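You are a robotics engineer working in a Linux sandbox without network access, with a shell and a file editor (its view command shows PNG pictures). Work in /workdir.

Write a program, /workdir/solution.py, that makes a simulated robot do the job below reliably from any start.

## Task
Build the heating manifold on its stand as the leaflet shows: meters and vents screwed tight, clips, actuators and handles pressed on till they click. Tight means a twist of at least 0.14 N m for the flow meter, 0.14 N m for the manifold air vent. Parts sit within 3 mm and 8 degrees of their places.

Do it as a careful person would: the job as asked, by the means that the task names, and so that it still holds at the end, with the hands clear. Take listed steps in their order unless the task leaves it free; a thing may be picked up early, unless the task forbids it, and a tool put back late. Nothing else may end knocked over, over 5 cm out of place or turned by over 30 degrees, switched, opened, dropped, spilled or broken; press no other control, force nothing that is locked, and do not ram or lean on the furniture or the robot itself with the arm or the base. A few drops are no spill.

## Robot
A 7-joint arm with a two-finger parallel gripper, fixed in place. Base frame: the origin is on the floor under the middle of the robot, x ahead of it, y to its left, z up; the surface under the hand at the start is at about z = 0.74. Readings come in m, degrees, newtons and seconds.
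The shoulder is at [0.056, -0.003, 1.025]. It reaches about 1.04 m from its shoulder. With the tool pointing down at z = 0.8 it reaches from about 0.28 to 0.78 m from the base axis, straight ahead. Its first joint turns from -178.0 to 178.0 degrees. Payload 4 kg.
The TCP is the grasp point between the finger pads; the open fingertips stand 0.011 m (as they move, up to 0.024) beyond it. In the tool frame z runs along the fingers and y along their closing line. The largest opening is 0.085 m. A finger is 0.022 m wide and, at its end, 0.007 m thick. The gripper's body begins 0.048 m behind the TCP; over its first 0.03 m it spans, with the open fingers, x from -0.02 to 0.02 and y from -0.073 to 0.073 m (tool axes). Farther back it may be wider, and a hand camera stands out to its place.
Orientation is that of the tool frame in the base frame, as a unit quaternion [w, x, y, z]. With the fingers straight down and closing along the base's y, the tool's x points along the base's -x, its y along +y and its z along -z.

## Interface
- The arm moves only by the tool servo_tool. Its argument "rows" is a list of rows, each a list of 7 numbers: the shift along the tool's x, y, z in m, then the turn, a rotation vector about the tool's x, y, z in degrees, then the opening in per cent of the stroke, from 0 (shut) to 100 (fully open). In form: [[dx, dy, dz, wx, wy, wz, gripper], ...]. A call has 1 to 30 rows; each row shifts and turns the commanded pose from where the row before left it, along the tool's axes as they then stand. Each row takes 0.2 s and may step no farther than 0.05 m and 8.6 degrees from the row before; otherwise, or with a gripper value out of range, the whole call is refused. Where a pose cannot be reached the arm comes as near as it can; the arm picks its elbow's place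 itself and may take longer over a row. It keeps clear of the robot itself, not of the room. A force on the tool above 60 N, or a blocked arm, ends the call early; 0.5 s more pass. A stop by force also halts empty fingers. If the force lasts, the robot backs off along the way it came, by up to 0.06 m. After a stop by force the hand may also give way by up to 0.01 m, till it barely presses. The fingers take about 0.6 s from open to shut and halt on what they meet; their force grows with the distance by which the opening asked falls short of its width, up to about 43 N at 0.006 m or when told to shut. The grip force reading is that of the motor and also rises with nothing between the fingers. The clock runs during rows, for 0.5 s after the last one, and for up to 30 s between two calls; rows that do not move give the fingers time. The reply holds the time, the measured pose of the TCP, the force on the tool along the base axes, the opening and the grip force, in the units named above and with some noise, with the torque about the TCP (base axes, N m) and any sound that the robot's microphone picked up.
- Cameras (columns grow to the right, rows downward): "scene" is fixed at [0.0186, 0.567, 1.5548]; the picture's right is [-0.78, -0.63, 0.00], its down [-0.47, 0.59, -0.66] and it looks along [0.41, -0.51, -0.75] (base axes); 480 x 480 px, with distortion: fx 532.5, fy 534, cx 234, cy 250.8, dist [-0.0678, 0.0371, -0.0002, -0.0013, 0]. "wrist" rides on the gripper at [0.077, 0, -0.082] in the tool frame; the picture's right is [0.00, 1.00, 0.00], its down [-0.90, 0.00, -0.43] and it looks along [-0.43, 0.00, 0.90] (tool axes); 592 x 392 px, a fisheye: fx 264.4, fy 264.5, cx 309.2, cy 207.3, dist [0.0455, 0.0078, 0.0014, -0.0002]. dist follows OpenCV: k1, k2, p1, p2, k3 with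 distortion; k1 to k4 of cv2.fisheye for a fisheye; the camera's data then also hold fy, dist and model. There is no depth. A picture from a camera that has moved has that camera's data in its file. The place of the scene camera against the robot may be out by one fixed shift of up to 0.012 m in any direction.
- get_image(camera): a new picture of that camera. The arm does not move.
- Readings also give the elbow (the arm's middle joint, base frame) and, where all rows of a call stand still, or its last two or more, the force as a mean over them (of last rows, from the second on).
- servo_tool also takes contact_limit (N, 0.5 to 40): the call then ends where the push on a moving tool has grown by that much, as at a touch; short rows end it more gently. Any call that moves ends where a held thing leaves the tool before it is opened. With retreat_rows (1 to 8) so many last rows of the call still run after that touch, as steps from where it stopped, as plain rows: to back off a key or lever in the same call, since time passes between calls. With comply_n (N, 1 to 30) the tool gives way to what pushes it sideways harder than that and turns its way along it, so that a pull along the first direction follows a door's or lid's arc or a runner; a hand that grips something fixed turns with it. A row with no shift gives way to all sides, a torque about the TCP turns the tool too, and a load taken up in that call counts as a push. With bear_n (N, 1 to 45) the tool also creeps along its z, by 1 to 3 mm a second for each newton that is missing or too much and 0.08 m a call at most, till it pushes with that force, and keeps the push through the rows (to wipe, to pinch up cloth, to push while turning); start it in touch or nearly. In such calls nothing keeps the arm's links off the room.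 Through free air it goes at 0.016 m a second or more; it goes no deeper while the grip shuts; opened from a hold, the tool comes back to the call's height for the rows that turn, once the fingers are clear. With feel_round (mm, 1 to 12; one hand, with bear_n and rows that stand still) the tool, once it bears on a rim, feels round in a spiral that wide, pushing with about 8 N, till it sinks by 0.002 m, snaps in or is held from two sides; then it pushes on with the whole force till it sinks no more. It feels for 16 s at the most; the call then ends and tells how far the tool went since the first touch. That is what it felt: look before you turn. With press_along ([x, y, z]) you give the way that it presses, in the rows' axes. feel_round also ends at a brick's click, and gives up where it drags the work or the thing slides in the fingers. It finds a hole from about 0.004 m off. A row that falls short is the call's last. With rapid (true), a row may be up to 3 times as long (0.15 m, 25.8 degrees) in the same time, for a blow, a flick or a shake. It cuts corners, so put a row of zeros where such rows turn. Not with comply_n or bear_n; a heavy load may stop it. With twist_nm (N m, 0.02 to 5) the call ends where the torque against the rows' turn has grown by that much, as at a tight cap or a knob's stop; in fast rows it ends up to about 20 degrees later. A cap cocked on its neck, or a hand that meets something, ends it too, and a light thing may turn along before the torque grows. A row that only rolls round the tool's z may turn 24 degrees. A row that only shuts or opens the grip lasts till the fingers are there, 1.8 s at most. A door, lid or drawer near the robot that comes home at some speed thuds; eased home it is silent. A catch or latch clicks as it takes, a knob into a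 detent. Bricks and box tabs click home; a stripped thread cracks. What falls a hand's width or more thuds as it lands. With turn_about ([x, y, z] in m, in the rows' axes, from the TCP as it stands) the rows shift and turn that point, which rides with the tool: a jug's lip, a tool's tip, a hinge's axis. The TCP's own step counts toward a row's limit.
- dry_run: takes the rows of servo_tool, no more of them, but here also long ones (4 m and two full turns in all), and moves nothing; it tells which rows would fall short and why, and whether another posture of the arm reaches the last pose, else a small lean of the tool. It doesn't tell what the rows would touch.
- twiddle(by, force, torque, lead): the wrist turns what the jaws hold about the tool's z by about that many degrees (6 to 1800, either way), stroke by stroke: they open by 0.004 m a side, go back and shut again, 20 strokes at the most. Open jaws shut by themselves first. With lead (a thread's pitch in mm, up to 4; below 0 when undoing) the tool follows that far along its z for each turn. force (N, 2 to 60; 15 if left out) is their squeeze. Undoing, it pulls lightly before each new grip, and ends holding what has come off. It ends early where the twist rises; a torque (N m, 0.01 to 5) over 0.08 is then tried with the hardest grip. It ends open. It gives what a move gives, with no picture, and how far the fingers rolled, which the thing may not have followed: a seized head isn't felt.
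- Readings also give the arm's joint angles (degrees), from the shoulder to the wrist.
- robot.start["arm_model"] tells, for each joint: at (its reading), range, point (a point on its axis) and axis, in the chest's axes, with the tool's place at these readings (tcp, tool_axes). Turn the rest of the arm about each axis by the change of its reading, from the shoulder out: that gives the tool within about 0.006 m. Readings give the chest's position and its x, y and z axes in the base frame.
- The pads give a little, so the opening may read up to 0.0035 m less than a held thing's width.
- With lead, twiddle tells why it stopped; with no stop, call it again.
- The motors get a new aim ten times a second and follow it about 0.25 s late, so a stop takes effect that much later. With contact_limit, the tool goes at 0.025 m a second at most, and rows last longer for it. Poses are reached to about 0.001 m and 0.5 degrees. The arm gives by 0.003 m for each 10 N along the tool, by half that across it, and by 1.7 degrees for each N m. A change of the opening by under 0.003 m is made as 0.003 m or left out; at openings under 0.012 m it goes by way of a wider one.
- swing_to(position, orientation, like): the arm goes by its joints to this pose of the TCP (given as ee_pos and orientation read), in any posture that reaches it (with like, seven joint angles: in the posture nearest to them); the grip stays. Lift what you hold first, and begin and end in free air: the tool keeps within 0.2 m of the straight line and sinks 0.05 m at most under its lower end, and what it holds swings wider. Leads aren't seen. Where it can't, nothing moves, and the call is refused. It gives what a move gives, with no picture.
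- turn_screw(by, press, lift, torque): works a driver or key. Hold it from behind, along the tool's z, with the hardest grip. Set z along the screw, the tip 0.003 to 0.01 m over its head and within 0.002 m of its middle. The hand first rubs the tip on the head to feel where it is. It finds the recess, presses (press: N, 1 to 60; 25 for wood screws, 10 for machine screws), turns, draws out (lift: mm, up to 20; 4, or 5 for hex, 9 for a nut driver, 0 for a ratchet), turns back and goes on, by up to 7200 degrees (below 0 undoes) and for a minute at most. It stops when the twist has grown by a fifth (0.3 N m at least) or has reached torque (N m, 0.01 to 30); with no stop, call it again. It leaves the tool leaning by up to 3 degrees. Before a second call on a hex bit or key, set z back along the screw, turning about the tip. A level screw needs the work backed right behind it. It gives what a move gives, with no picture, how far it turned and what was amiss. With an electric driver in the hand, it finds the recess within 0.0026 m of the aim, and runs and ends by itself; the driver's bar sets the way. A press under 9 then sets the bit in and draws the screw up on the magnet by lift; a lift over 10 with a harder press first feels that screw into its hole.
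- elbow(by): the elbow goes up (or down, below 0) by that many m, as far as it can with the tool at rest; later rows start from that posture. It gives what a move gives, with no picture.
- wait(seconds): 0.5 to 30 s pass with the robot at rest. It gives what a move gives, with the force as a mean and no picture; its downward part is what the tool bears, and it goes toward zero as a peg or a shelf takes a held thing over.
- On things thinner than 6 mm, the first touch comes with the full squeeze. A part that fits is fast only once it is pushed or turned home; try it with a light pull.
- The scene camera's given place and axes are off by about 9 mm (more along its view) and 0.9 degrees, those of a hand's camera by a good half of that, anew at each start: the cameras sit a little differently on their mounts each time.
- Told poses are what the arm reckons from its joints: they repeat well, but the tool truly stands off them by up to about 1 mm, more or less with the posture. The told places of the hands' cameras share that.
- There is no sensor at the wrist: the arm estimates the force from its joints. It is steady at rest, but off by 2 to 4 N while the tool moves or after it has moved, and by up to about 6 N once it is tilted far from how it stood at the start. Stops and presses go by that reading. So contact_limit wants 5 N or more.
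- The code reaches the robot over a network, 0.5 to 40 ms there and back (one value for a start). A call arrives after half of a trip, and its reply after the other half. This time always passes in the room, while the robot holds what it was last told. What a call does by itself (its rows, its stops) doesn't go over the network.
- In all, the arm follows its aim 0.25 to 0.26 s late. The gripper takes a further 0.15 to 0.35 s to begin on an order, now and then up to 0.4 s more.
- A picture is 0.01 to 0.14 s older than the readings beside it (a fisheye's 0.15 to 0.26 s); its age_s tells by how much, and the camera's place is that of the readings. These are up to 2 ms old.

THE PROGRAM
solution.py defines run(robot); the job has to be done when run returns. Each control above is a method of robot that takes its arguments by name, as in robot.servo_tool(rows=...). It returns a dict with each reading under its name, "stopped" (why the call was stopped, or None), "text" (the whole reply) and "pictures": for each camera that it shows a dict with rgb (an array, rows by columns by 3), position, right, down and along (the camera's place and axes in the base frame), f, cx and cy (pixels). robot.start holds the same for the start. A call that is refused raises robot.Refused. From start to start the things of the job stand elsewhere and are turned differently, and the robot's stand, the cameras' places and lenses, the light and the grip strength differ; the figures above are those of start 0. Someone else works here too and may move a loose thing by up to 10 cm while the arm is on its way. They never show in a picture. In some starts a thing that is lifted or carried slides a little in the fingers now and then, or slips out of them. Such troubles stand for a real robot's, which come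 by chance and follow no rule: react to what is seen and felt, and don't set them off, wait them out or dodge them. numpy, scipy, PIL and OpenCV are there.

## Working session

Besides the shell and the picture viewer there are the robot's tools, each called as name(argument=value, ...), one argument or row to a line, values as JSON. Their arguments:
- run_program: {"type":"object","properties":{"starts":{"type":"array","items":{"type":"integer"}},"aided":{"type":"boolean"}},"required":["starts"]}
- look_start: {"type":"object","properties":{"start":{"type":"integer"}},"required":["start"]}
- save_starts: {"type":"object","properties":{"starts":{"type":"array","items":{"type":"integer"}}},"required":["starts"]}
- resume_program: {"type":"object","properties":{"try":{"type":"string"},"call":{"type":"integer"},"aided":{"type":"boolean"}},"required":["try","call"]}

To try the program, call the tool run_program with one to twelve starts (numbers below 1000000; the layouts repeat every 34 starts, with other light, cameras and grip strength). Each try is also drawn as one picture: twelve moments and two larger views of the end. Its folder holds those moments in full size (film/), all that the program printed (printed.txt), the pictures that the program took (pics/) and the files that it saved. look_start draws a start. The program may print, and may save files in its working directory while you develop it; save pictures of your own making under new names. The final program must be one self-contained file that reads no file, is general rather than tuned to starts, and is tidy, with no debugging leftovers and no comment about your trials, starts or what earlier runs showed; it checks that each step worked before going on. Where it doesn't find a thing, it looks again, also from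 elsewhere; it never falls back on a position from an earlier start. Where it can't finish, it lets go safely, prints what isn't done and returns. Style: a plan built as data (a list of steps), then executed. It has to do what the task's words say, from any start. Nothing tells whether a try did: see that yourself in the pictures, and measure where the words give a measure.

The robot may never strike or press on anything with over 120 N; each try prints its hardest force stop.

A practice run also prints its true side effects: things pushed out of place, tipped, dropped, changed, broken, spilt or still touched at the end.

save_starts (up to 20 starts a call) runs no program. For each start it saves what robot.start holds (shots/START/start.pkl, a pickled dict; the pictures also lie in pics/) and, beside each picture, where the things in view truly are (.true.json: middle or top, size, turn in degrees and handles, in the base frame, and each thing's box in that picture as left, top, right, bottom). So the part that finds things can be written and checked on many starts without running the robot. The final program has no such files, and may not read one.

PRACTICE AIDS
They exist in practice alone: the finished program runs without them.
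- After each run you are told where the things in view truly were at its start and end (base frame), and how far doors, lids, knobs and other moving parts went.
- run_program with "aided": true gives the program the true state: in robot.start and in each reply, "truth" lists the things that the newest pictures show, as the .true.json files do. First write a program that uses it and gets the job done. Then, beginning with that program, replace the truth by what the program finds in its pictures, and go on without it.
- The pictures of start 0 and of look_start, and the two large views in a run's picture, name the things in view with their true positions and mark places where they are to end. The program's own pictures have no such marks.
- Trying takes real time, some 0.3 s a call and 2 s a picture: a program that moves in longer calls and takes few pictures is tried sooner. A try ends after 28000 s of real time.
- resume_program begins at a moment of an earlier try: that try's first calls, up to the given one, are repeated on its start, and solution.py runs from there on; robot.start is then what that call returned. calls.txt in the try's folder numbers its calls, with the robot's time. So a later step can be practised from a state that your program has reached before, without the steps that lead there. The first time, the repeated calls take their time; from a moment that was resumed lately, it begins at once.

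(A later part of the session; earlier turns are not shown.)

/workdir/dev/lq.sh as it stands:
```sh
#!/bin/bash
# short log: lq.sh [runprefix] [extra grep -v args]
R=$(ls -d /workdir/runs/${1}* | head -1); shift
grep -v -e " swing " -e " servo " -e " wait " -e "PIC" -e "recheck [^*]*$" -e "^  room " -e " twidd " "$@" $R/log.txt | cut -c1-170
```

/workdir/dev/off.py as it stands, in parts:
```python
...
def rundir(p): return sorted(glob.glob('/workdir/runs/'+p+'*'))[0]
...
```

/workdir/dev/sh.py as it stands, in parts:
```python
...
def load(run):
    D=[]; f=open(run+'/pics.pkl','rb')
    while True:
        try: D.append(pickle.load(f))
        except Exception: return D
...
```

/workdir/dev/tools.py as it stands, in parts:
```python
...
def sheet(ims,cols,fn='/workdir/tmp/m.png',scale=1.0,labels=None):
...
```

View /workdir/runs/042_start77/film.png

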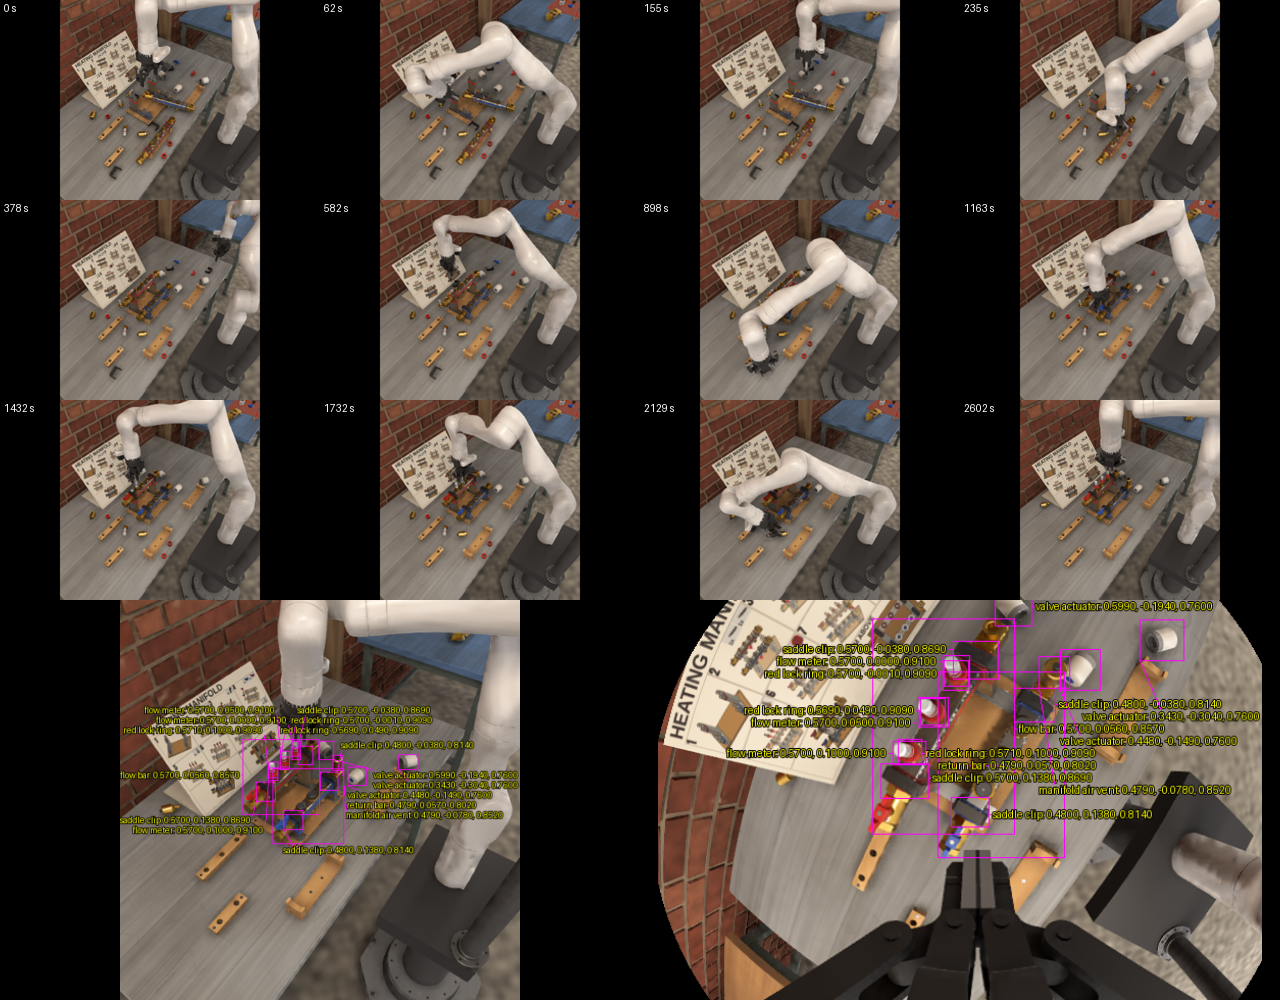

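```bash
cd /workdir; grep -n -e PIC -e SETB -e searched runs/040_start60/log.txt | grep -B8 -A3 -m1 "searched" | cut -c1-90 | tail -8; ./py - <<'EOF'
from dev.off import *
A=load(rundir('042_start77')); B=load(rundir('040_start60'))
sheet([A[i]['pic']['rgb'] for i in (195,196,197,198)]+[B[i]['pic']['rgb'] for i in (-3,-2)],3,labels=list('abcdef'),scale=0.9)
EOF
```

```text
561:505 PIC 86 view<pick<shift_thing
565:SETBACK the held thing left the tool; the commanded pose is now the measured one 
571:515 PIC 87 view<look_at<look_round
573:518 PIC 88 view<look_at<look_round
576:  searched saddle clip [[481.0, 130.0, 18.0, 180]]
578:521 PIC 89 view<look_at<look_round
580:524 PIC 90 view<look_at<look_round
583:527 PIC 91 view<look_at<look_round
```

View /workdir/tmp/m.png

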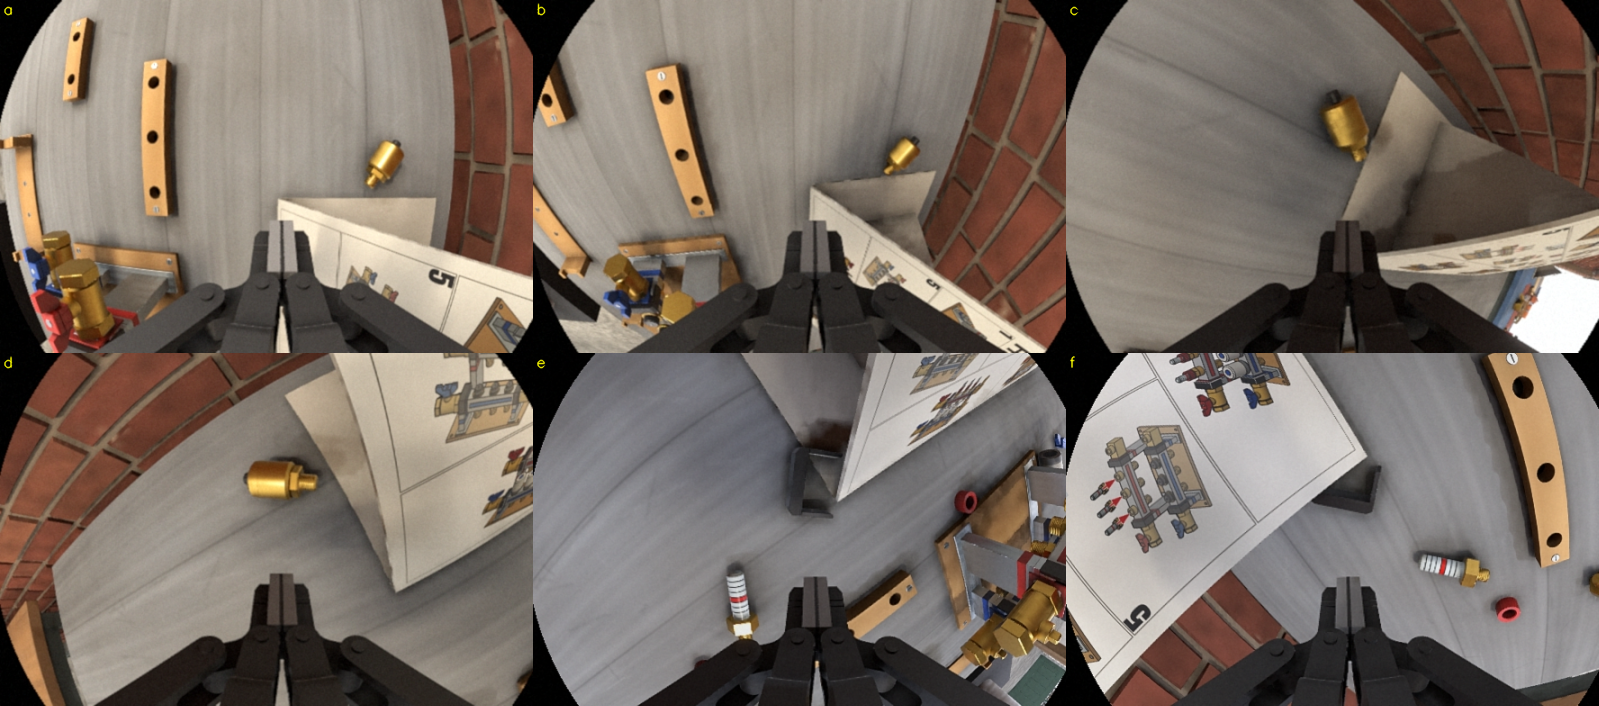

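```bash
cd /workdir; cat dev/slip2.py; for p in 038 039 040 042; do ./py -m dev.slip2 $p 2>&1 | cut -c1-150; done
```

```text
from dev.off import *
import re
for r in sorted(sum([glob.glob('/workdir/runs/'+p+'*') for p in sys.argv[1:]],[])):
    try: Ls=open(r+'/log.txt').read().split('\n')
    except Exception: continue
    if not any(l.startswith('SETBACK') and ('slipped' in l or 'left the tool' in l) for l in Ls): continue
    D=load(r); pic=0; mv=''; hist=[]
    for l in Ls:
        m=re.match(r'\d+ PIC (\d+)',l)
        if m: pic=int(m[1])
        if re.match(r'\d+ (swing|servo|wait) ',l): hist.append(l)
        m=re.match(r'(MOVE|ASIDE) (\w+ ?[a-z]*) (True|False)?',l)
        if m: mv=l; name=m[2].strip().split()[-1]
        if l.startswith('SETBACK') and ('slipped' in l or 'left the tool' in l):
            print(r.split('/')[-1],mv[:75])
            for h in hist[-2:]: print('     ',re.sub(r'F \[[^\]]*\]|q \[[^\]]*\]','',h)[:140])
            get=lambda i:[tuple(np.int32(np.round(np.array(x['centre'])*1000)).tolist())+(x.get('tilt'),) for x in (D[i]['truth'] or []) if name in x['name']]
            b=sum([get(i) for i in range(max(pic-25,0),pic+1)],[])
            for i in range(pic+1,min(pic+30,len(D))):
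                a=[x for x in get(i) if not any(np.abs(np.subtract(x[:3],y[:3])).max()<3 for y in b)]
                if a: print('      landed',a,i-pic); break
038_start15 MOVE flow bar True cost 0.3 lean 0 0 w 0.032 [286. 492. 782.] [520. 300. 86
      180 servo order<move<rise 322.8 [285.9 496.8 852.9]  w 0.0319 42.4
      181 swing swing<travel<carry 325.3 [ 517.9  317.3 1012.1]   w 0.0 34.6 stopped: the held thing left the tool; the commanded pose is now the 
      landed [(676, 344, 767, 110)] 1
038_start16 MOVE flow meter False cost 1.1 lean 1 1 w 0.014400000000000001 [523. 327. 7
      797 servo order<hold<jaws 1321.8 [531.7 325.5 821. ]  w 0.0 32.3
      798 servo order<hold<grip 1322.8 [531.7 325.5 821. ]  w 0.0 32.3
      landed [(529, 273, 751, 97)] 1
038_start16 MOVE actuator False cost 1.8 lean 44 45 w 0.04 [412. -50. 760.] [ 525. -140
      1296 swing swing<swing<travel 2526.0 [ 476.5 -112.4  908.6]   w 0.0399 16.5
      1297 swing swing<swing<travel 2530.2 [ 516.4 -145.8  832.5]   w 0.0367 0.1 stopped: the held thing left the tool; the commanded pose is now 
      landed [(452, -163, 760, 90)] 1
038_start32 MOVE red handle True cost 0.4 lean 0 0 w 0.05 [ 444. -290.  750.] [570.  82
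      707 servo order<move<travel 1115.8 [ 445.4 -290.2  899.5]  w 0.0496 17.4
      708 swing swing<travel<carry 1117.8 [ 544.7 -135.7  951.7]   w 0.0464 0.0 heard: thud stopped: the held thing left the tool; the commanded p
038_start32 MOVE flow meter True cost 6.2 lean 41 54 w 0.014400000000000001 [405. 430. 
      1105 servo order<move<rise 1927.2 [428.3 429.8 822.3]  w 0.014 18.4
      1106 swing swing<travel<carry 1929.1 [468.5 390.4 845.6]   w 0.0116 0.1 stopped: the held thing left the tool; the commanded pose is now the
      landed [(524, 414, 751, 97)] 1
038_start32 MOVE air vent True cost 1.6 lean 34 55 w 0.028399999999999998 [485. 190. 75
      1374 servo order<move<travel 2411.4 [389.5 140.1 941.9]  w 0.0284 18.8
      1375 swing swing<travel<carry 2414.1 [429.3  76.9 944. ]   w 0.0252 0.1 heard: thud stopped: the held thing left the tool; the commanded pos
      landed [(570, -177, 940, 0)] 18
038_start6 MOVE saddle clip False cost 4.1 lean 39 50 w 0.051000000000000004 [ 445. -4
      615 servo order<move<rise 966.2 [ 458.3 -411.7  818.8]  w 0.0508 17.9
      616 swing swing<swing<travel 968.7 [ 464.1 -415.4  815.5]   w 0.0479 0.0 stopped: the held thing left the tool; the commanded pose is now th
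      landed [(434, -445, 748, 90)] 1
038_start6 MOVE flow meter False cost 1.0 lean 1 1 w 0.014400000000000001 [652. 275. 7
      1024 servo order<hold<jaws 1661.3 [651.1 283.9 820.5]  w 0.0 37.0
      1025 servo order<hold<grip 1662.2 [651.1 283.9 820.5]  w 0.0 36.8
      landed [(651, 295, 751, 97)] 1
038_start7 MOVE flow bar True cost 1.0 lean 0 0 w 0.032 [450.  79. 785.] [570.  50. 86
      199 swing swing<travel<carry 354.8 [570.1  62.6 973.9]   w 0.0 36.2
      200 servo order<move<travel 356.1 [570.2  62.6 933.8]  w 0.0 36.5
      landed [(570, 57, 913, 0)] 11
038_start7 MOVE return bar True cost 1.3 lean 0 0 w 0.032 [ 335. -138.  783.] [480.  5
      292 servo order<move<lower 495.9 [480.5  62.6 859.6]  w 0.0 37.3 stopped in row 7: the held thing left the tool; the commanded pose is now t
      293 servo order<hold<lower_to 497.0 [480.5  62.5 859.6]  w 0.0 37.8
      landed [(480, 57, 802, 0)] 1
038_start7 MOVE actuator False cost 0.6 lean 5 5 w 0.04 [ 658. -333.  760.] [ 512. -24
      1553 servo order<move<rise 2869.7 [ 658.7 -338.   824.7]  w 0.0399 17.3
      1554 swing swing<travel<carry 2871.7 [ 592.  -309.1  812.4]   w 0.0369 0.0 stopped: the held thing left the tool; the commanded pose is now 
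      landed [(607, -350, 760, 90)] 1
038_start8 MOVE saddle clip False cost 2.8 lean 25 25 w 0.051000000000000004 [777. 386
      476 swing swing<travel<carry 794.4 [ 538.2 -263.7 1038.7]   w 0.0508 16.8
      477 servo order<move<travel 797.2 [ 538.2 -263.9  817.9]  w 0.0464 0.1 heard: thud stopped in row 13: the held thing left the tool; the comm
      landed [(526, -265, 748, 90)] 1
039_start37 MOVE lock ring True cost 1.9 lean 0 0 w 0.025 [486. 190. 747.] [571. -49. 9
      1009 servo order<hold<jaws 1837.8 [570.8 -44.  986. ]  w 0.0 38.0
      1010 servo order<hold<grip 1838.8 [570.8 -44.  986. ]  w 0.0 37.8
      landed [(517, 223, 747, 180)] 10
039_start42 MOVE saddle clip False cost 0.7 lean 0 0 w 0.051000000000000004 [ 544. -260
      454 servo order<move<rise 772.2 [ 552.1 -265.2  818.6]  w 0.0508 20.1
      455 swing swing<travel<carry 774.7 [ 549.2 -267.9  798.1]   w 0.0472 0.1 stopped: the held thing left the tool; the commanded pose is now th
      landed [(545, -260, 793, 0)] 7
039_start42 MOVE blue handle True cost 0.4 lean 0 0 w 0.05 [ 624. -140.  750.] [580. 23
      801 servo order<hold<jaws 1312.7 [580.5 232.8 882.9]  w 0.0 33.2
      802 servo order<hold<grip 1313.6 [580.5 232.8 882.9]  w 0.0 33.2
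039_start42 MOVE flow meter True cost 2.1 lean 51 44 w 0.014400000000000001 [ 465. -339
      1167 servo order<hold<jaws 2067.4 [ 454.9 -354.8  822.2]  w 0.0 33.1
      1168 servo order<hold<grip 2068.3 [ 454.9 -354.8  822.2]  w 0.0 32.0
      landed [(438, -420, 751, 97)] 1
039_start48 MOVE saddle clip False cost 1.7 lean 5 5 w 0.051000000000000004 [702. 284. 
      372 servo order<hold<jaws 598.2 [699.9 292.5 818.1]  w 0.0 38.9
      373 servo order<hold<grip 599.1 [699.9 292.5 818.1]  w 0.0 38.6
      landed [(708, 273, 748, 90)] 1
039_start48 MOVE air vent False cost 1.5 lean 25 25 w 0.028399999999999998 [787. 295. 7
      1092 swing swing<travel<carry 1923.4 [644.3 265.6 821.8]   w 0.0289 18.3
      1093 swing swing<travel<carry 1924.8 [632.6 263.4 819.2]   w 0.0247 0.0 stopped: the held thing left the tool; the commanded pose is now the
      landed [(626, 235, 754, 90)] 1
039_start48 MOVE air vent True cost 3.6 lean 37 54 w 0.028399999999999998 [477. 253. 75
      1179 servo order<move<rise 2053.4 [465.7 253.1 826.4]  w 0.0289 19.3
      1180 swing swing<travel<carry 2054.9 [460.3 267.4 827.4]   w 0.0252 0.1 stopped: the held thing left the tool; the commanded pose is now the
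      landed [(523, 253, 755, 90)] 1
039_start52 MOVE flow meter True cost 3.0 lean 41 54 w 0.014400000000000001 [366. 360. 
      902 servo order<move<rise 1531.6 [366.5 381.  822.6]  w 0.0141 14.5
      903 swing swing<travel<carry 1533.1 [399.5 336.7 843.7]   w 0.0112 0.0 stopped: the held thing left the tool; the commanded pose is now the 
      landed [(438, 392, 752, 99)] 1
040_start53 MOVE flow meter True cost 3.3 lean 41 55 w 0.014400000000000001 [ 367. -439
      959 servo order<move<rise 1661.0 [ 365.7 -421.9  824.5]  w 0.014 18.9
      960 swing swing<swing<swing 1663.0 [ 468.  -396.3  829.5]   w 0.0108 0.1 stopped: the held thing left the tool; the commanded pose is now th
      landed [(541, -322, 751, 97)] 1
040_start53 MOVE actuator False cost 1.7 lean 39 50 w 0.04 [ 425. -346.  760.] [ 444. -
      1440 servo order<move<rise 2669.1 [ 429.4 -335.3  822.3]  w 0.04 16.7
      1441 swing swing<swing<travel 2670.7 [ 432.6 -342.4  823.4]   w 0.0364 0.1 stopped: the held thing left the tool; the commanded pose is now 
      landed [(384, -117, 760, 90)] 1
040_start53 MOVE actuator True cost 0.8 lean 0 0 w 0.04 [ 484. -239.  765.] [480. -49. 
      1577 servo order<move<rise 2886.9 [ 483.9 -239.7  835.6]  w 0.0396 16.2
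      1578 servo order<move<travel 2887.9 [ 483.9 -239.5  874.7]  w 0.0368 0.0 stopped in row 3: the held thing left the tool; the commanded pose 
      landed [(513, -270, 760, 90)] 1
040_start54 MOVE flow meter True cost 2.6 lean 41 55 w 0.014400000000000001 [583. 173. 
      949 servo order<move<pick 1595.8 [563.7 162.2 782.2]  w 0.0141 16.8
      950 servo order<move<rise 1597.2 [563.3 162.  822.3]  w 0.0105 0.1 stopped in row 4: the held thing left the tool; the commanded pose is now
      landed [(517, 130, 751, 97)] 1
040_start57 MOVE return bar True cost 0.5 lean 0 0 w 0.032 [ 335. -188.  783.] [480.   
      160 swing swing<travel<carry 286.2 [479.9  12.5 954.9]   w 0.032 38.8
      161 servo order<move<travel 288.0 [479.7  12.4 875.3]  w 0.0 23.7 stopped in row 5: the held thing left the tool; the commanded pose is now 
      landed [(480, 6, 802, 0)] 1
040_start57 MOVE flow bar True cost 0.5 lean 0 0 w 0.032 [335. 192. 783.] [570.   0. 86
      239 servo order<move<pick 395.6 [335.9 197.7 814.5]  w 0.032 38.3
      240 servo order<move<rise 396.8 [335.6 197.1 854.7]  w 0.0 23.7 stopped in row 4: the held thing left the tool; the commanded pose is now th
      landed [(334, 190, 786, 15)] 1
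040_start57 MOVE blue handle True cost 0.4 lean 0 0 w 0.05 [ 565. -240.  750.] [481. 13
      769 servo order<move<travel 1204.2 [ 564.5 -240.7  939.3]  w 0.0496 17.8
      770 swing swing<travel<carry 1205.7 [ 574.5 -155.2  945.4]   w 0.0472 0.0 heard: thud stopped: the held thing left the tool; the commanded p
040_start57 MOVE blue handle True cost 0.4 lean 0 0 w 0.05 [ 565. -240.  750.] [481. 13
      877 servo order<move<rise 1383.1 [ 565.2 -241.3  818.6]  w 0.0496 18.0
      878 servo order<move<travel 1385.1 [ 565.1 -241.4  939.7]  w 0.0472 0.1 heard: thud stopped in row 6: the held thing left the tool; the comm
040_start57 MOVE flow meter True cost 0.3 lean 0 0 w 0.014400000000000001 [464. 345. 77
      1199 servo order<move<rise 1937.8 [464.3 345.9 851.4]  w 0.0136 17.0
      1200 swing swing<travel<carry 1939.4 [533.4 268.3 921.2]   w 0.01 0.2 stopped: the held thing left the tool; the commanded pose is now the m
      landed [(495, 341, 751, 97)] 1
040_start57 MOVE flow meter True cost 2.9 lean 41 55 w 0.014400000000000001 [365. 480. 
      1263 servo order<move<travel 2024.3 [332.7 465.9 862.5]  w 0.014 18.0
      1264 swing swing<travel<carry 2025.8 [367.8 423.1 870.8]   w 0.01 0.0 stopped: the held thing left the tool; the commanded pose is now the m
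      landed [(297, 496, 751, 97)] 1
040_start57 MOVE air vent True cost 0.2 lean 0 0 w 0.028399999999999998 [ 479. -128.  8
      1698 servo order<move<rise 2863.1 [ 478.2 -124.1  910.4]  w 0.0292 39.1
      1699 servo order<move<rise 2864.1 [ 479.3 -129.1  940.4]  w 0.0 31.4 stopped in row 2: the held thing left the tool; the commanded pose is n
040_start57 MOVE air vent True cost 0.2 lean 0 0 w 0.028399999999999998 [ 480. -128.  8
      1737 servo order<move<rise 2920.1 [ 479.4 -123.3  908.8]  w 0.0284 39.1
      1738 servo order<move<rise 2921.2 [ 481.  -129.6  945.9]  w 0.0 31.5 stopped in row 3: the held thing left the tool; the commanded pose is n
040_start57 MOVE air vent True cost 0.2 lean 0 0 w 0.028399999999999998 [ 480. -128.  8
      1781 servo order<move<rise 2981.2 [ 478.8 -122.   910.2]  w 0.0284 38.6
      1782 servo order<move<rise 2982.3 [ 481.8 -129.6  945.6]  w 0.0 30.9 stopped in row 3: the held thing left the tool; the commanded pose is n
040_start57 MOVE air vent True cost 0.2 lean 0 0 w 0.028399999999999998 [ 481. -128.  8
      1820 servo order<move<rise 3045.0 [ 480.8 -120.7  910.8]  w 0.0292 39.1
      1821 servo order<move<rise 3045.9 [ 479.1 -135.5  945.8]  w 0.0 30.9 stopped in row 3: the held thing left the tool; the commanded pose is n
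040_start57 MOVE air vent True cost 0.2 lean 0 0 w 0.028399999999999998 [ 480. -128.  8
      1870 servo order<move<rise 3113.1 [ 480.  -123.2  909.4]  w 0.0284 39.0
      1871 servo order<move<rise 3114.2 [ 481.2 -129.8  944.5]  w 0.0 31.6 stopped in row 3: the held thing left the tool; the commanded pose is n
040_start57 MOVE air vent True cost 0.2 lean 0 0 w 0.028399999999999998 [ 480. -128.  8
      1912 servo order<move<rise 3172.5 [ 479.  -123.   908.7]  w 0.0288 38.7
      1913 servo order<move<rise 3173.6 [ 482.3 -130.4  944.4]  w 0.0 30.9 stopped in row 3: the held thing left the tool; the commanded pose is n
040_start57 MOVE air vent True cost 0.2 lean 0 0 w 0.028399999999999998 [ 479. -128.  8
      1956 servo order<move<rise 3233.6 [ 479.2 -124.2  909.9]  w 0.0284 38.6
      1957 servo order<move<rise 3234.5 [ 480.9 -129.9  942.9]  w 0.0 31.1 stopped in row 2: the held thing left the tool; the commanded pose is n
040_start57 MOVE air vent True cost 0.2 lean 0 0 w 0.028399999999999998 [ 480. -127.  8
      1995 servo order<move<rise 3290.2 [ 479.1 -122.5  908.4]  w 0.0284 38.8
      1996 servo order<move<rise 3291.3 [ 480.7 -129.7  944.3]  w 0.0 31.4 stopped in row 3: the held thing left the tool; the commanded pose is n
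040_start57 MOVE air vent True cost 0.2 lean 0 0 w 0.028399999999999998 [ 480. -127.  8
      2037 servo order<move<rise 3349.3 [ 479.6 -123.3  909.4]  w 0.0284 38.7
      2038 servo order<move<rise 3350.4 [ 480.9 -128.5  944.8]  w 0.0 31.4 stopped in row 3: the held thing left the tool; the commanded pose is n
040_start57 MOVE air vent True cost 0.2 lean 0 0 w 0.028399999999999998 [ 481. -128.  8
      2077 servo order<move<rise 3406.7 [ 479.4 -122.6  909.6]  w 0.0284 38.7
      2078 servo order<move<rise 3407.8 [ 481.1 -130.4  944.2]  w 0.0 31.5 stopped in row 3: the held thing left the tool; the commanded pose is n
040_start57 MOVE air vent True cost 0.2 lean 0 0 w 0.028399999999999998 [ 481. -128.  8
      2117 servo order<move<rise 3471.4 [ 480.2 -122.7  909.9]  w 0.0288 38.5
      2118 servo order<move<rise 3472.5 [ 482.9 -131.4  945.2]  w 0.0 30.8 stopped in row 3: the held thing left the tool; the commanded pose is n
040_start57 MOVE air vent True cost 0.2 lean 0 0 w 0.028399999999999998 [ 480. -128.  8
      2158 servo order<move<rise 3543.2 [ 477.7 -121.6  909.2]  w 0.0284 39.4
      2159 servo order<move<rise 3544.3 [ 480.7 -130.7  944.5]  w 0.0 31.3 stopped in row 3: the held thing left the tool; the commanded pose is n
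040_start57 MOVE air vent True cost 0.2 lean 0 0 w 0.028399999999999998 [ 479. -129.  8
      2200 servo order<move<rise 3605.5 [ 478.3 -123.8  909.3]  w 0.0288 38.9
      2201 servo order<move<rise 3606.9 [ 481.6 -130.3  943.8]  w 0.0 30.7 stopped in row 3: the held thing left the tool; the commanded pose is n
040_start57 MOVE air vent True cost 0.2 lean 0 0 w 0.028399999999999998 [ 479. -129.  8
      2244 servo order<move<rise 3667.1 [ 479.3 -123.   909.1]  w 0.0288 38.6
      2245 servo order<move<rise 3668.2 [ 480.6 -130.1  944.5]  w 0.0 31.3 stopped in row 3: the held thing left the tool; the commanded pose is n
040_start57 MOVE air vent True cost 0.2 lean 0 0 w 0.028399999999999998 [ 480. -128.  8
      2286 servo order<move<rise 3726.2 [ 480.  -123.2  910.3]  w 0.0284 38.8
      2287 servo order<move<rise 3727.3 [ 481.5 -129.6  944.1]  w 0.0 31.5 stopped in row 3: the held thing left the tool; the commanded pose is n
040_start57 MOVE air vent True cost 0.2 lean 0 0 w 0.028399999999999998 [ 479. -129.  8
      2325 servo order<move<rise 3782.6 [ 479.2 -123.3  908.8]  w 0.0288 38.5
      2326 servo order<move<rise 3783.8 [ 481.7 -130.   943.7]  w 0.0 31.0 stopped in row 3: the held thing left the tool; the commanded pose is n
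040_start57 MOVE air vent True cost 0.2 lean 0 0 w 0.028399999999999998 [ 480. -128.  8
      2365 servo order<move<rise 3840.2 [ 479.7 -122.9  909.9]  w 0.0284 38.8
      2366 servo order<move<rise 3841.2 [ 481.7 -129.2  943.2]  w 0.0 30.9 stopped in row 2: the held thing left the tool; the commanded pose is n
040_start57 MOVE air vent True cost 0.2 lean 0 0 w 0.028399999999999998 [ 480. -128.  8
      2403 servo order<move<pick 3895.1 [ 480.3 -124.9  884.2]  w 0.0284 39.0
      2404 servo order<move<rise 3897.0 [ 480.9 -127.8  928. ]  w 0.0 31.4 stopped in row 4: the held thing left the tool; the commanded pose is n
      landed [(570, -127, 939, 0)] 28
040_start60 MOVE saddle clip False cost 6.0 lean 39 50 w 0.051000000000000004 [ 659. -5
      507 servo order<move<rise 814.2 [ 662.3 -522.9  819.4]  w 0.0508 19.0
      508 swing swing<travel<carry 819.8 [ 567.7 -517.1  821.4]   w 0.0475 0.1 stopped: the held thing left the tool; the commanded pose is now th
      landed [(605, -581, 758, 180)] 1
040_start60 MOVE saddle clip True cost 1.2 lean 0 0 w 0.051000000000000004 [555. 380. 7
      887 servo order<move<rise 1436.5 [553.  381.3 837.4]  w 0.0512 18.9
      888 swing swing<travel<carry 1438.5 [622.8 163.8 893.7]   w 0.0475 0.0 heard: thud stopped: the held thing left the tool; the commanded pose
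      landed [(687, 113, 750, 90)] 1
040_start61 ASIDE red handle [703. 322. 748.] [649.  51. 748.]
      212 servo order<move<rise 421.5 [700.4 326.9 817.8]  w 0.0499 18.3
      213 swing swing<travel<carry 422.8 [707.3 305.4 820.2]   w 0.0473 0.1 stopped: the held thing left the tool; the commanded pose is now the m
040_start61 MOVE saddle clip True cost 3.2 lean 0 0 w 0.051000000000000004 [116. 541. 7
      530 servo order<move<rise 931.5 [115.3 540.9 837.5]  w 0.0509 20.4
      531 swing swing<travel<carry 932.8 [175.9 533.3 852.1]   w 0.0487 1.2 stopped: the held thing left the tool; the commanded pose is now the m
      landed [(47, 613, 748, 90)] 1
040_start61 MOVE actuator False cost 2.2 lean 4 4 w 0.05 [460. 275. 760.] [286. 459. 76
      1781 servo order<move<pick 3325.8 [459.  275.5 787.1]  w 0.0497 20.9
      1782 servo order<move<rise 3326.9 [459.7 275.8 827.7]  w 0.0473 0.2 stopped in row 4: the held thing left the tool; the commanded pose is no
      landed [(-161, 725, 20, 90)] 1
042_start77 MOVE saddle clip False cost 3.5 lean 15 15 w 51 [629.  66. 748.] 89 [ 414. 
      298 servo order<move<travel 525.7 [632.8  66.4 939.9]  w 0.0511 20.2
      299 swing swing<travel<carry 527.1 [634. -13. 937.]   w 0.0475 0.0 heard: thud stopped: the held thing left the tool; the commanded pose is 
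      landed [(701, -35, 748, 90)] 1
042_start77 MOVE air vent True cost 2.7 lean 42 50 w 28 [740. 309. 754.] 89 [570. -77. 
      1234 servo order<move<rise 2312.5 [730.6 319.3 825.8]  w 0.0288 23.6
      1235 servo order<move<travel 2313.9 [730.4 319.1 905.7]  w 0.0256 0.6 heard: thud stopped in row 5: the held thing left the tool; the comman
042_start83 MOVE return bar True cost 0.5 lean 0 0 w 32 [528.  -4. 776.] 0 [429. 300. 8
      127 servo order<move<rise 234.7 [522.9  -2.8 847.8]  w 0.032 49.6
      128 servo order<move<travel 235.8 [523.6  -3.2 927.2]  w 0.0 36.0 stopped in row 4: the held thing left the tool; the commanded pose is now 
      landed [(430, 306, 859, 0)] 7
042_start83 MOVE red handle True cost 0.5 lean 0 0 w 50 [ 553. -180.  750.] 0 [519. 433
      874 servo order<move<rise 1391.4 [ 553.8 -180.3  820.1]  w 0.0497 18.5
      875 swing swing<travel<carry 1394.0 [626.1 226.3 917.7]   w 0.0465 0.1 heard: thud stopped: the held thing left the tool; the commanded pose
042_start83 MOVE flow meter False cost 3.3 lean 38 38 w 14 [507. 783. 751.] 96 [610.  4
      1272 servo order<hold<grip 2192.6 [506.6 783.2 769.2]  w 0.014 19.1
      1275 servo order<move<pick 2195.3 [506.8 782.6 783.8]  w 0.0108 0.0 stopped in row 5: the held thing left the tool; the commanded pose is no
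      landed [(504, 789, 751, 97)] 1
042_start83 MOVE lock ring True cost 1.9 lean 0 0 w 25 [341. 599. 747.] 0 [520. 301. 90
      1433 servo order<move<pick 2543.8 [344.2 604.  780.6]  w 0.0248 18.5
      1434 servo order<move<rise 2544.8 [343.6 604.3 820.7]  w 0.0207 0.1 stopped in row 4: the held thing left the tool; the commanded pose is no
      landed [(519, 301, 967, 0)] 7
042_start83 MOVE air vent False cost 1.6 lean 0 0 w 58 [462. 528. 754.] 89 [409. 566. 7
      1666 servo order<move<rise 2979.1 [462.2 528.  816.4]  w 0.0575 18.5
      1667 servo order<move<travel 2980.6 [462.3 528.  896.8]  w 0.0545 0.1 stopped in row 5: the held thing left the tool; the commanded pose is 
      landed [(397, 551, 755, 90)] 1
042_start99 MOVE flow meter True cost 2.9 lean 46 49 w 14 [266. 484. 751.] 96 [473. 475
      844 servo order<move<pick 1352.3 [268.6 466.  781.2]  w 0.0141 19.1
      845 servo order<move<rise 1353.6 [268.9 465.8 821.4]  w 0.0108 0.1 stopped in row 4: the held thing left the tool; the commanded pose is now
      landed [(230, 464, 751, 97)] 1
```

```bash
cd /workdir; dev/lq.sh 042_start99 -e FIND | sed -n '/left the tool/,$p' | head -75 | cut -c1-130
```

```text
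SETBACK stopped in row 4: the held thing left the tool; the commanded pose is now the measured one 
  searched flow meter [[-215.0, -133.0, 12.0, 89]]
  recheck flow meter * 1.44 2.07 [ 0.1 -0.1 -0. ]
MOVE flow meter False cost 5.6 lean 6 6 w 64 [301. 643. 751.] 96 [278. 504. 755.]
  hover flow meter 0.33 0.9 [ 0.2  0.1 -0. ] 0.2
  grip flow meter 0.28 0.41 -0.9
  inhand flow meter 270 0.54
  set flow meter True [-0.   0.7 -0.8] [ 0.2 -0.1 -0.7] 
  recheck flow meter * 1.59 2.08 [-0.4 -0.1  0. ]
MOVE flow meter True cost 2.1 lean 46 49 w 14 [250. 520. 751.] 96 [473. 475. 878.]
  hover flow meter 0.42 0.98 [-0.5  0.3 -0. ] 0.4
  inhand flow meter 316 0.43
  refit flow bar 0.35 [-0.5 -0.4  0. ] 0.0
  set flow meter True [ 0.2 -0.1  5.5] [1.  0.1 1.8] 
  hover flow meter 0.43 0.91 [ 0.5  0.1 -0. ] 0.0
  screw flow meter 0 the twist at the wrist rose to the torque asked for -3.6 
DONE flow meter 8 resume 940 wall 1386 cpu 111
  recheck flow meter * 1.15 1.92 [-0. -0.  0.]
MOVE flow meter False cost 1.4 lean 1 1 w 14 [230. 464. 751.] 96 [195. 507. 755.]
  hover flow meter 1.24 1.09 [-0.1  0.1 -0. ] 0.0
  inhand flow meter 402 0.52
  set flow meter True [-0.1  0.1 -0. ] [0.8 0.7 2.2] 
  recheck flow meter * 1.25 2.11 [-0.   0.3 -0. ]
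MOVE flow meter True cost 6.6 lean 41 54 w 14 [222. 492. 751.] 96 [509. 439. 878.]
  hover flow meter 1.11 0.99 [ 0.2 -0.4 -0. ] 0.3
  inhand flow meter 333 0.28
  refit flow bar 0.36 [-0.5 -0.2  0. ] 0.06
  set flow meter True [ 0.2  0.2 10.4] [ 2.1 -0.7  0.1] 
  inhand flow meter 333 0.32
  refit flow bar 0.38 [-0.7 -0.6  0. ] -0.04
  set flow meter True [0.4 0.1 5.2] [ 5.1 -0.2  1. ] 
  hover flow meter 1.5 0.9 [ 0.   0.1 -0. ] 0.0
  screw flow meter 0 the twist at the wrist rose to the torque asked for -4.6 
DONE flow meter 9 resume 1051 wall 1563 cpu 117
  recheck flow meter * 1.01 2.17 [ 0.4 -0.1 -0. ]
MOVE flow meter False cost 2.6 lean 1 1 w 26 [139. 692. 751.] 96 [222. 523. 755.]
  hover flow meter 1.26 1.07 [ 0.   0.5 -0. ] 0.7
  inhand flow meter 370 0.54
  set flow meter True [-0.3 -0.4 -0.4] [ 1.3 -0.1  0.4] 
  recheck flow meter * 1.1 2.11 [-0.2 -1.4 -0. ]
MOVE flow meter True cost 3.1 lean 41 54 w 14 [222. 490. 751.] 96 [544. 404. 878.]
  hover flow meter 1.0 0.98 [ 0.   0.2 -0. ] 0.3
  inhand flow meter 353 0.52
  refit flow bar 0.54 [ 0.4 -0.4  0. ] 0.4
  set flow meter True [-0.4 -0.3  4.7] [ 3.5 -1.   0.8] 
  hover flow meter 1.75 0.91 [-0.4 -0.  -0. ] 0.0
  screw flow meter 0 the twist at the wrist rose to the torque asked for -2.9 
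DONE flow meter 10 resume 1138 wall 1724 cpu 121
  recheck lock ring * 1.47 1.92 [ 0.3 -0.2 -0. ]
MOVE lock ring False cost 2.5 lean 20 19 w 25 [434. 713. 747.] 0 [590. 181. 740.]
  hover lock ring 1.14 0.95 [-0.3 -0.2  0. ] 0.0
  inhand lock ring 91 0.59
  set lock ring True [ 0.5 -0.1  0.1] [2.2 0.6 2. ] 
  recheck lock ring * 1.45 1.97 [1.1 0.2 0.1]
MOVE lock ring True cost 2.3 lean 0 0 w 25 [591. 181. 747.] 0 [473. 475. 902.]
  hover lock ring 1.18 1.05 [ 0.2 -0.2 -0. ] 0.0
  inhand lock ring 132 0.55
  refit flow bar 0.39 [-0.1 -0.8 -0. ] -0.18
  set lock ring True [-0.1 -0.7  0.3] [ 2.6  0.9 -0.7] 
DONE lock ring 11 resume 1212 wall 1826 cpu 129
  recheck lock ring * 1.17 2.02 [-0.1  0.2  0. ]
MOVE lock ring False cost 3.1 lean 35 34 w 25 [506. 751. 747.] 0 [590. 181. 740.]
  hover lock ring 0.93 0.85 [-0.3 -0.2 -0. ] 0.0
REFUSED swing_to swing<travel<carry it found no way there; nothing moved [65.0, 51.4, 3.0, 63.3, 15.9, 33.0, -30.1] [0.4588, 0.675
REFUSED swing_to swing<swing<travel it found no way there; nothing moved [39.4, 37.5, 2.2, 88.6, 69.7, 9.8, -70.6] [0.6806, 0.4168
  inhand lock ring 69 0.68
  set lock ring True [ 0.   0.3 -0.3] [ 2.9 -0.4  1. ] 
  recheck lock ring * 1.4 1.95 [-0.8  0.1  0.1]
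MOVE lock ring True cost 3.2 lean 0 0 w 25 [589. 181. 747.] 0 [509. 439. 902.]
  hover lock ring 0.89 1.05 [-0.1  0.1  0. ] 0.0
  inhand lock ring 136 0.64
  refit flow bar 0.36 [ 0.4 -0.6  0. ] -0.07
  set lock ring True [ 0.  -0.3  0.2] [1.1 1.7 1.2] 
DONE lock ring 12 resume 1291 wall 1925 cpu 136
  recheck lock ring * 1.3 2.0 [ 0.4 -0.3 -0. ]
```

```bash
cd /workdir; dev/lq.sh 042_start99 -e REFUSED | sed -n '/DONE air vent 15/,$p' | cut -c1-120 | head -50; grep -n -e PIC -e SETB runs/042_start99/log.txt | grep -B3 "actuator is not where" | grep -e reach_round | cut -c1-40 | paste - - - - - -
```

```text
DONE air vent 15 resume 1515 wall 2328 cpu 147
  recheck actuator * 0.18 1.94 [ 0.2 -0.1  0. ]
  FIND actuator 1 [(0.18, 651, 345, 760), (0.0, 535, 345, 821)]
  FIND actuator 1 [(0.1, 651, 345, 760), (0.0, 535, 345, 821)]
  FIND actuator 1 [(0.05, 651, 345, 760), (0.0, 559, 363, 891)]
  recheck actuator * 0.08 1.95 [0.2 0.4 0. ]
  FIND actuator 2 [(0.08, 54, 603, 760)]
  FIND actuator 2 [(0.33, 54, 603, 760), (0.0, -96, 765, 766), (0.0, -22, 828, 764)]
  FIND actuator 2 [(0.42, 54, 603, 760), (0.0, -27, 829, 760), (0.0, -82, 767, 766)]
  recheck actuator * 1.01 2.01 [ 0.1  0.1 -0. ]
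  FIND actuator 1 []
MOVE actuator False cost 2.5 lean 34 55 w 40 [ 54. 603. 760.] 89 [ 81. 576. 740.]
  hover actuator 0.0 0.97 [0.  0.3 0. ] 0.1
SETBACK the actuator is not where it was 
  recheck actuator * 0.94 2.0 [-0.2 -0.1 -0. ]
  FIND actuator 1 [(0.0, 146, 657, 784)]
MOVE actuator False cost 3.1 lean 49 40 w 40 [ 54. 603. 760.] 89 [ 81. 576. 740.]
  hover actuator 0.25 0.96 [-0.   0.2  0. ] 0.2
  inhand actuator 361 0.65
  set actuator True [0.1 0.1 0.2] [1.6 0.3 0.4] 
  recheck actuator * 0.34 1.68 [ 0.2 -0.1 -0.1]
  FIND actuator 1 [(0.0, 198, 489, 766), (0.0, 248, 365, 784)]
MOVE actuator True cost 0.3 lean 0 0 w 40 [ 81. 576. 765.] 0 [410. 411. 826.]
  hover actuator 0.19 0.96 [-0.   0.2  0. ] 0.0
  inhand actuator 672 0.63
  refit return bar 0.5 [-0.8 -0.9  0. ] -0.03
  set actuator True [0.  0.1 1.7] [ 1.7  1.6 -0.5] 
  touch actuator [ 0.8  0.4 -0.5]
  press actuator [ 1.4  1.1 -1.8] [-2.5 -6.  27.3] heard: snap
DONE actuator 16 resume 1654 wall 2552 cpu 184
  recheck actuator * 0.79 1.87 [-0.2  0.  -0. ]
  FIND actuator 1 [(0.05, 784, -214, 764), (0.04, 738, -249, 762)]
MOVE actuator False cost 0.6 lean 0 0 w 40 [711. -35. 760.] 89 [597.  27. 760.]
  hover actuator 0.5 1.05 [-0.1  0.2  0. ] 0.3
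  inhand actuator 605 0.46
  set actuator True [ 0.6 -0.3 -0.1] [ 1.8 -0.9  0. ] heard: snap
  recheck actuator * 0.84 1.99 [0.4 0.  0. ]
  FIND actuator 1 [(0.06, 669, -180, 764), (0.0, 519, 82, 800)]
MOVE actuator False cost 5.7 lean 37 54 w 40 [619.  39. 760.] 89 [619.  39. 740.]
  hover actuator 0.01 0.99 [ 0.5 -0.1 -0. ] 0.1
SETBACK the actuator is not where it was 
  recheck actuator * 0.89 1.97 [ 0.3 -0.   0. ]
  FIND actuator 1 [(0.0, 471, 79, 765)]
MOVE actuator False cost 7.7 lean 37 54 w 40 [619.  39. 760.] 89 [619.  39. 740.]
  hover actuator 0.02 0.98 [ 0.2  0.2 -0. ] 0.0
SETBACK the actuator is not where it was 
  recheck actuator * 0.92 1.97 [0. 0. 0.]
  FIND actuator 1 [(0.0, 455, 88, 760)]
  recheck actuator * 0.95 2.0 [-0.1  0.1 -0. ]
  FIND actuator 1 [(0.0, 471, 139, 768)]
1710:1561 PIC 233 view<reach_round<pick	1857:1696 PIC 252 view<reach_round<pick	1873:1709 PIC 255 view<reach_round<pick	2157:2002 PIC 324 view<reach_round<pick	2175:2019 PIC 327 view<reach_round<pick	2220:2065 PIC 336 view<reach_round<pick
```

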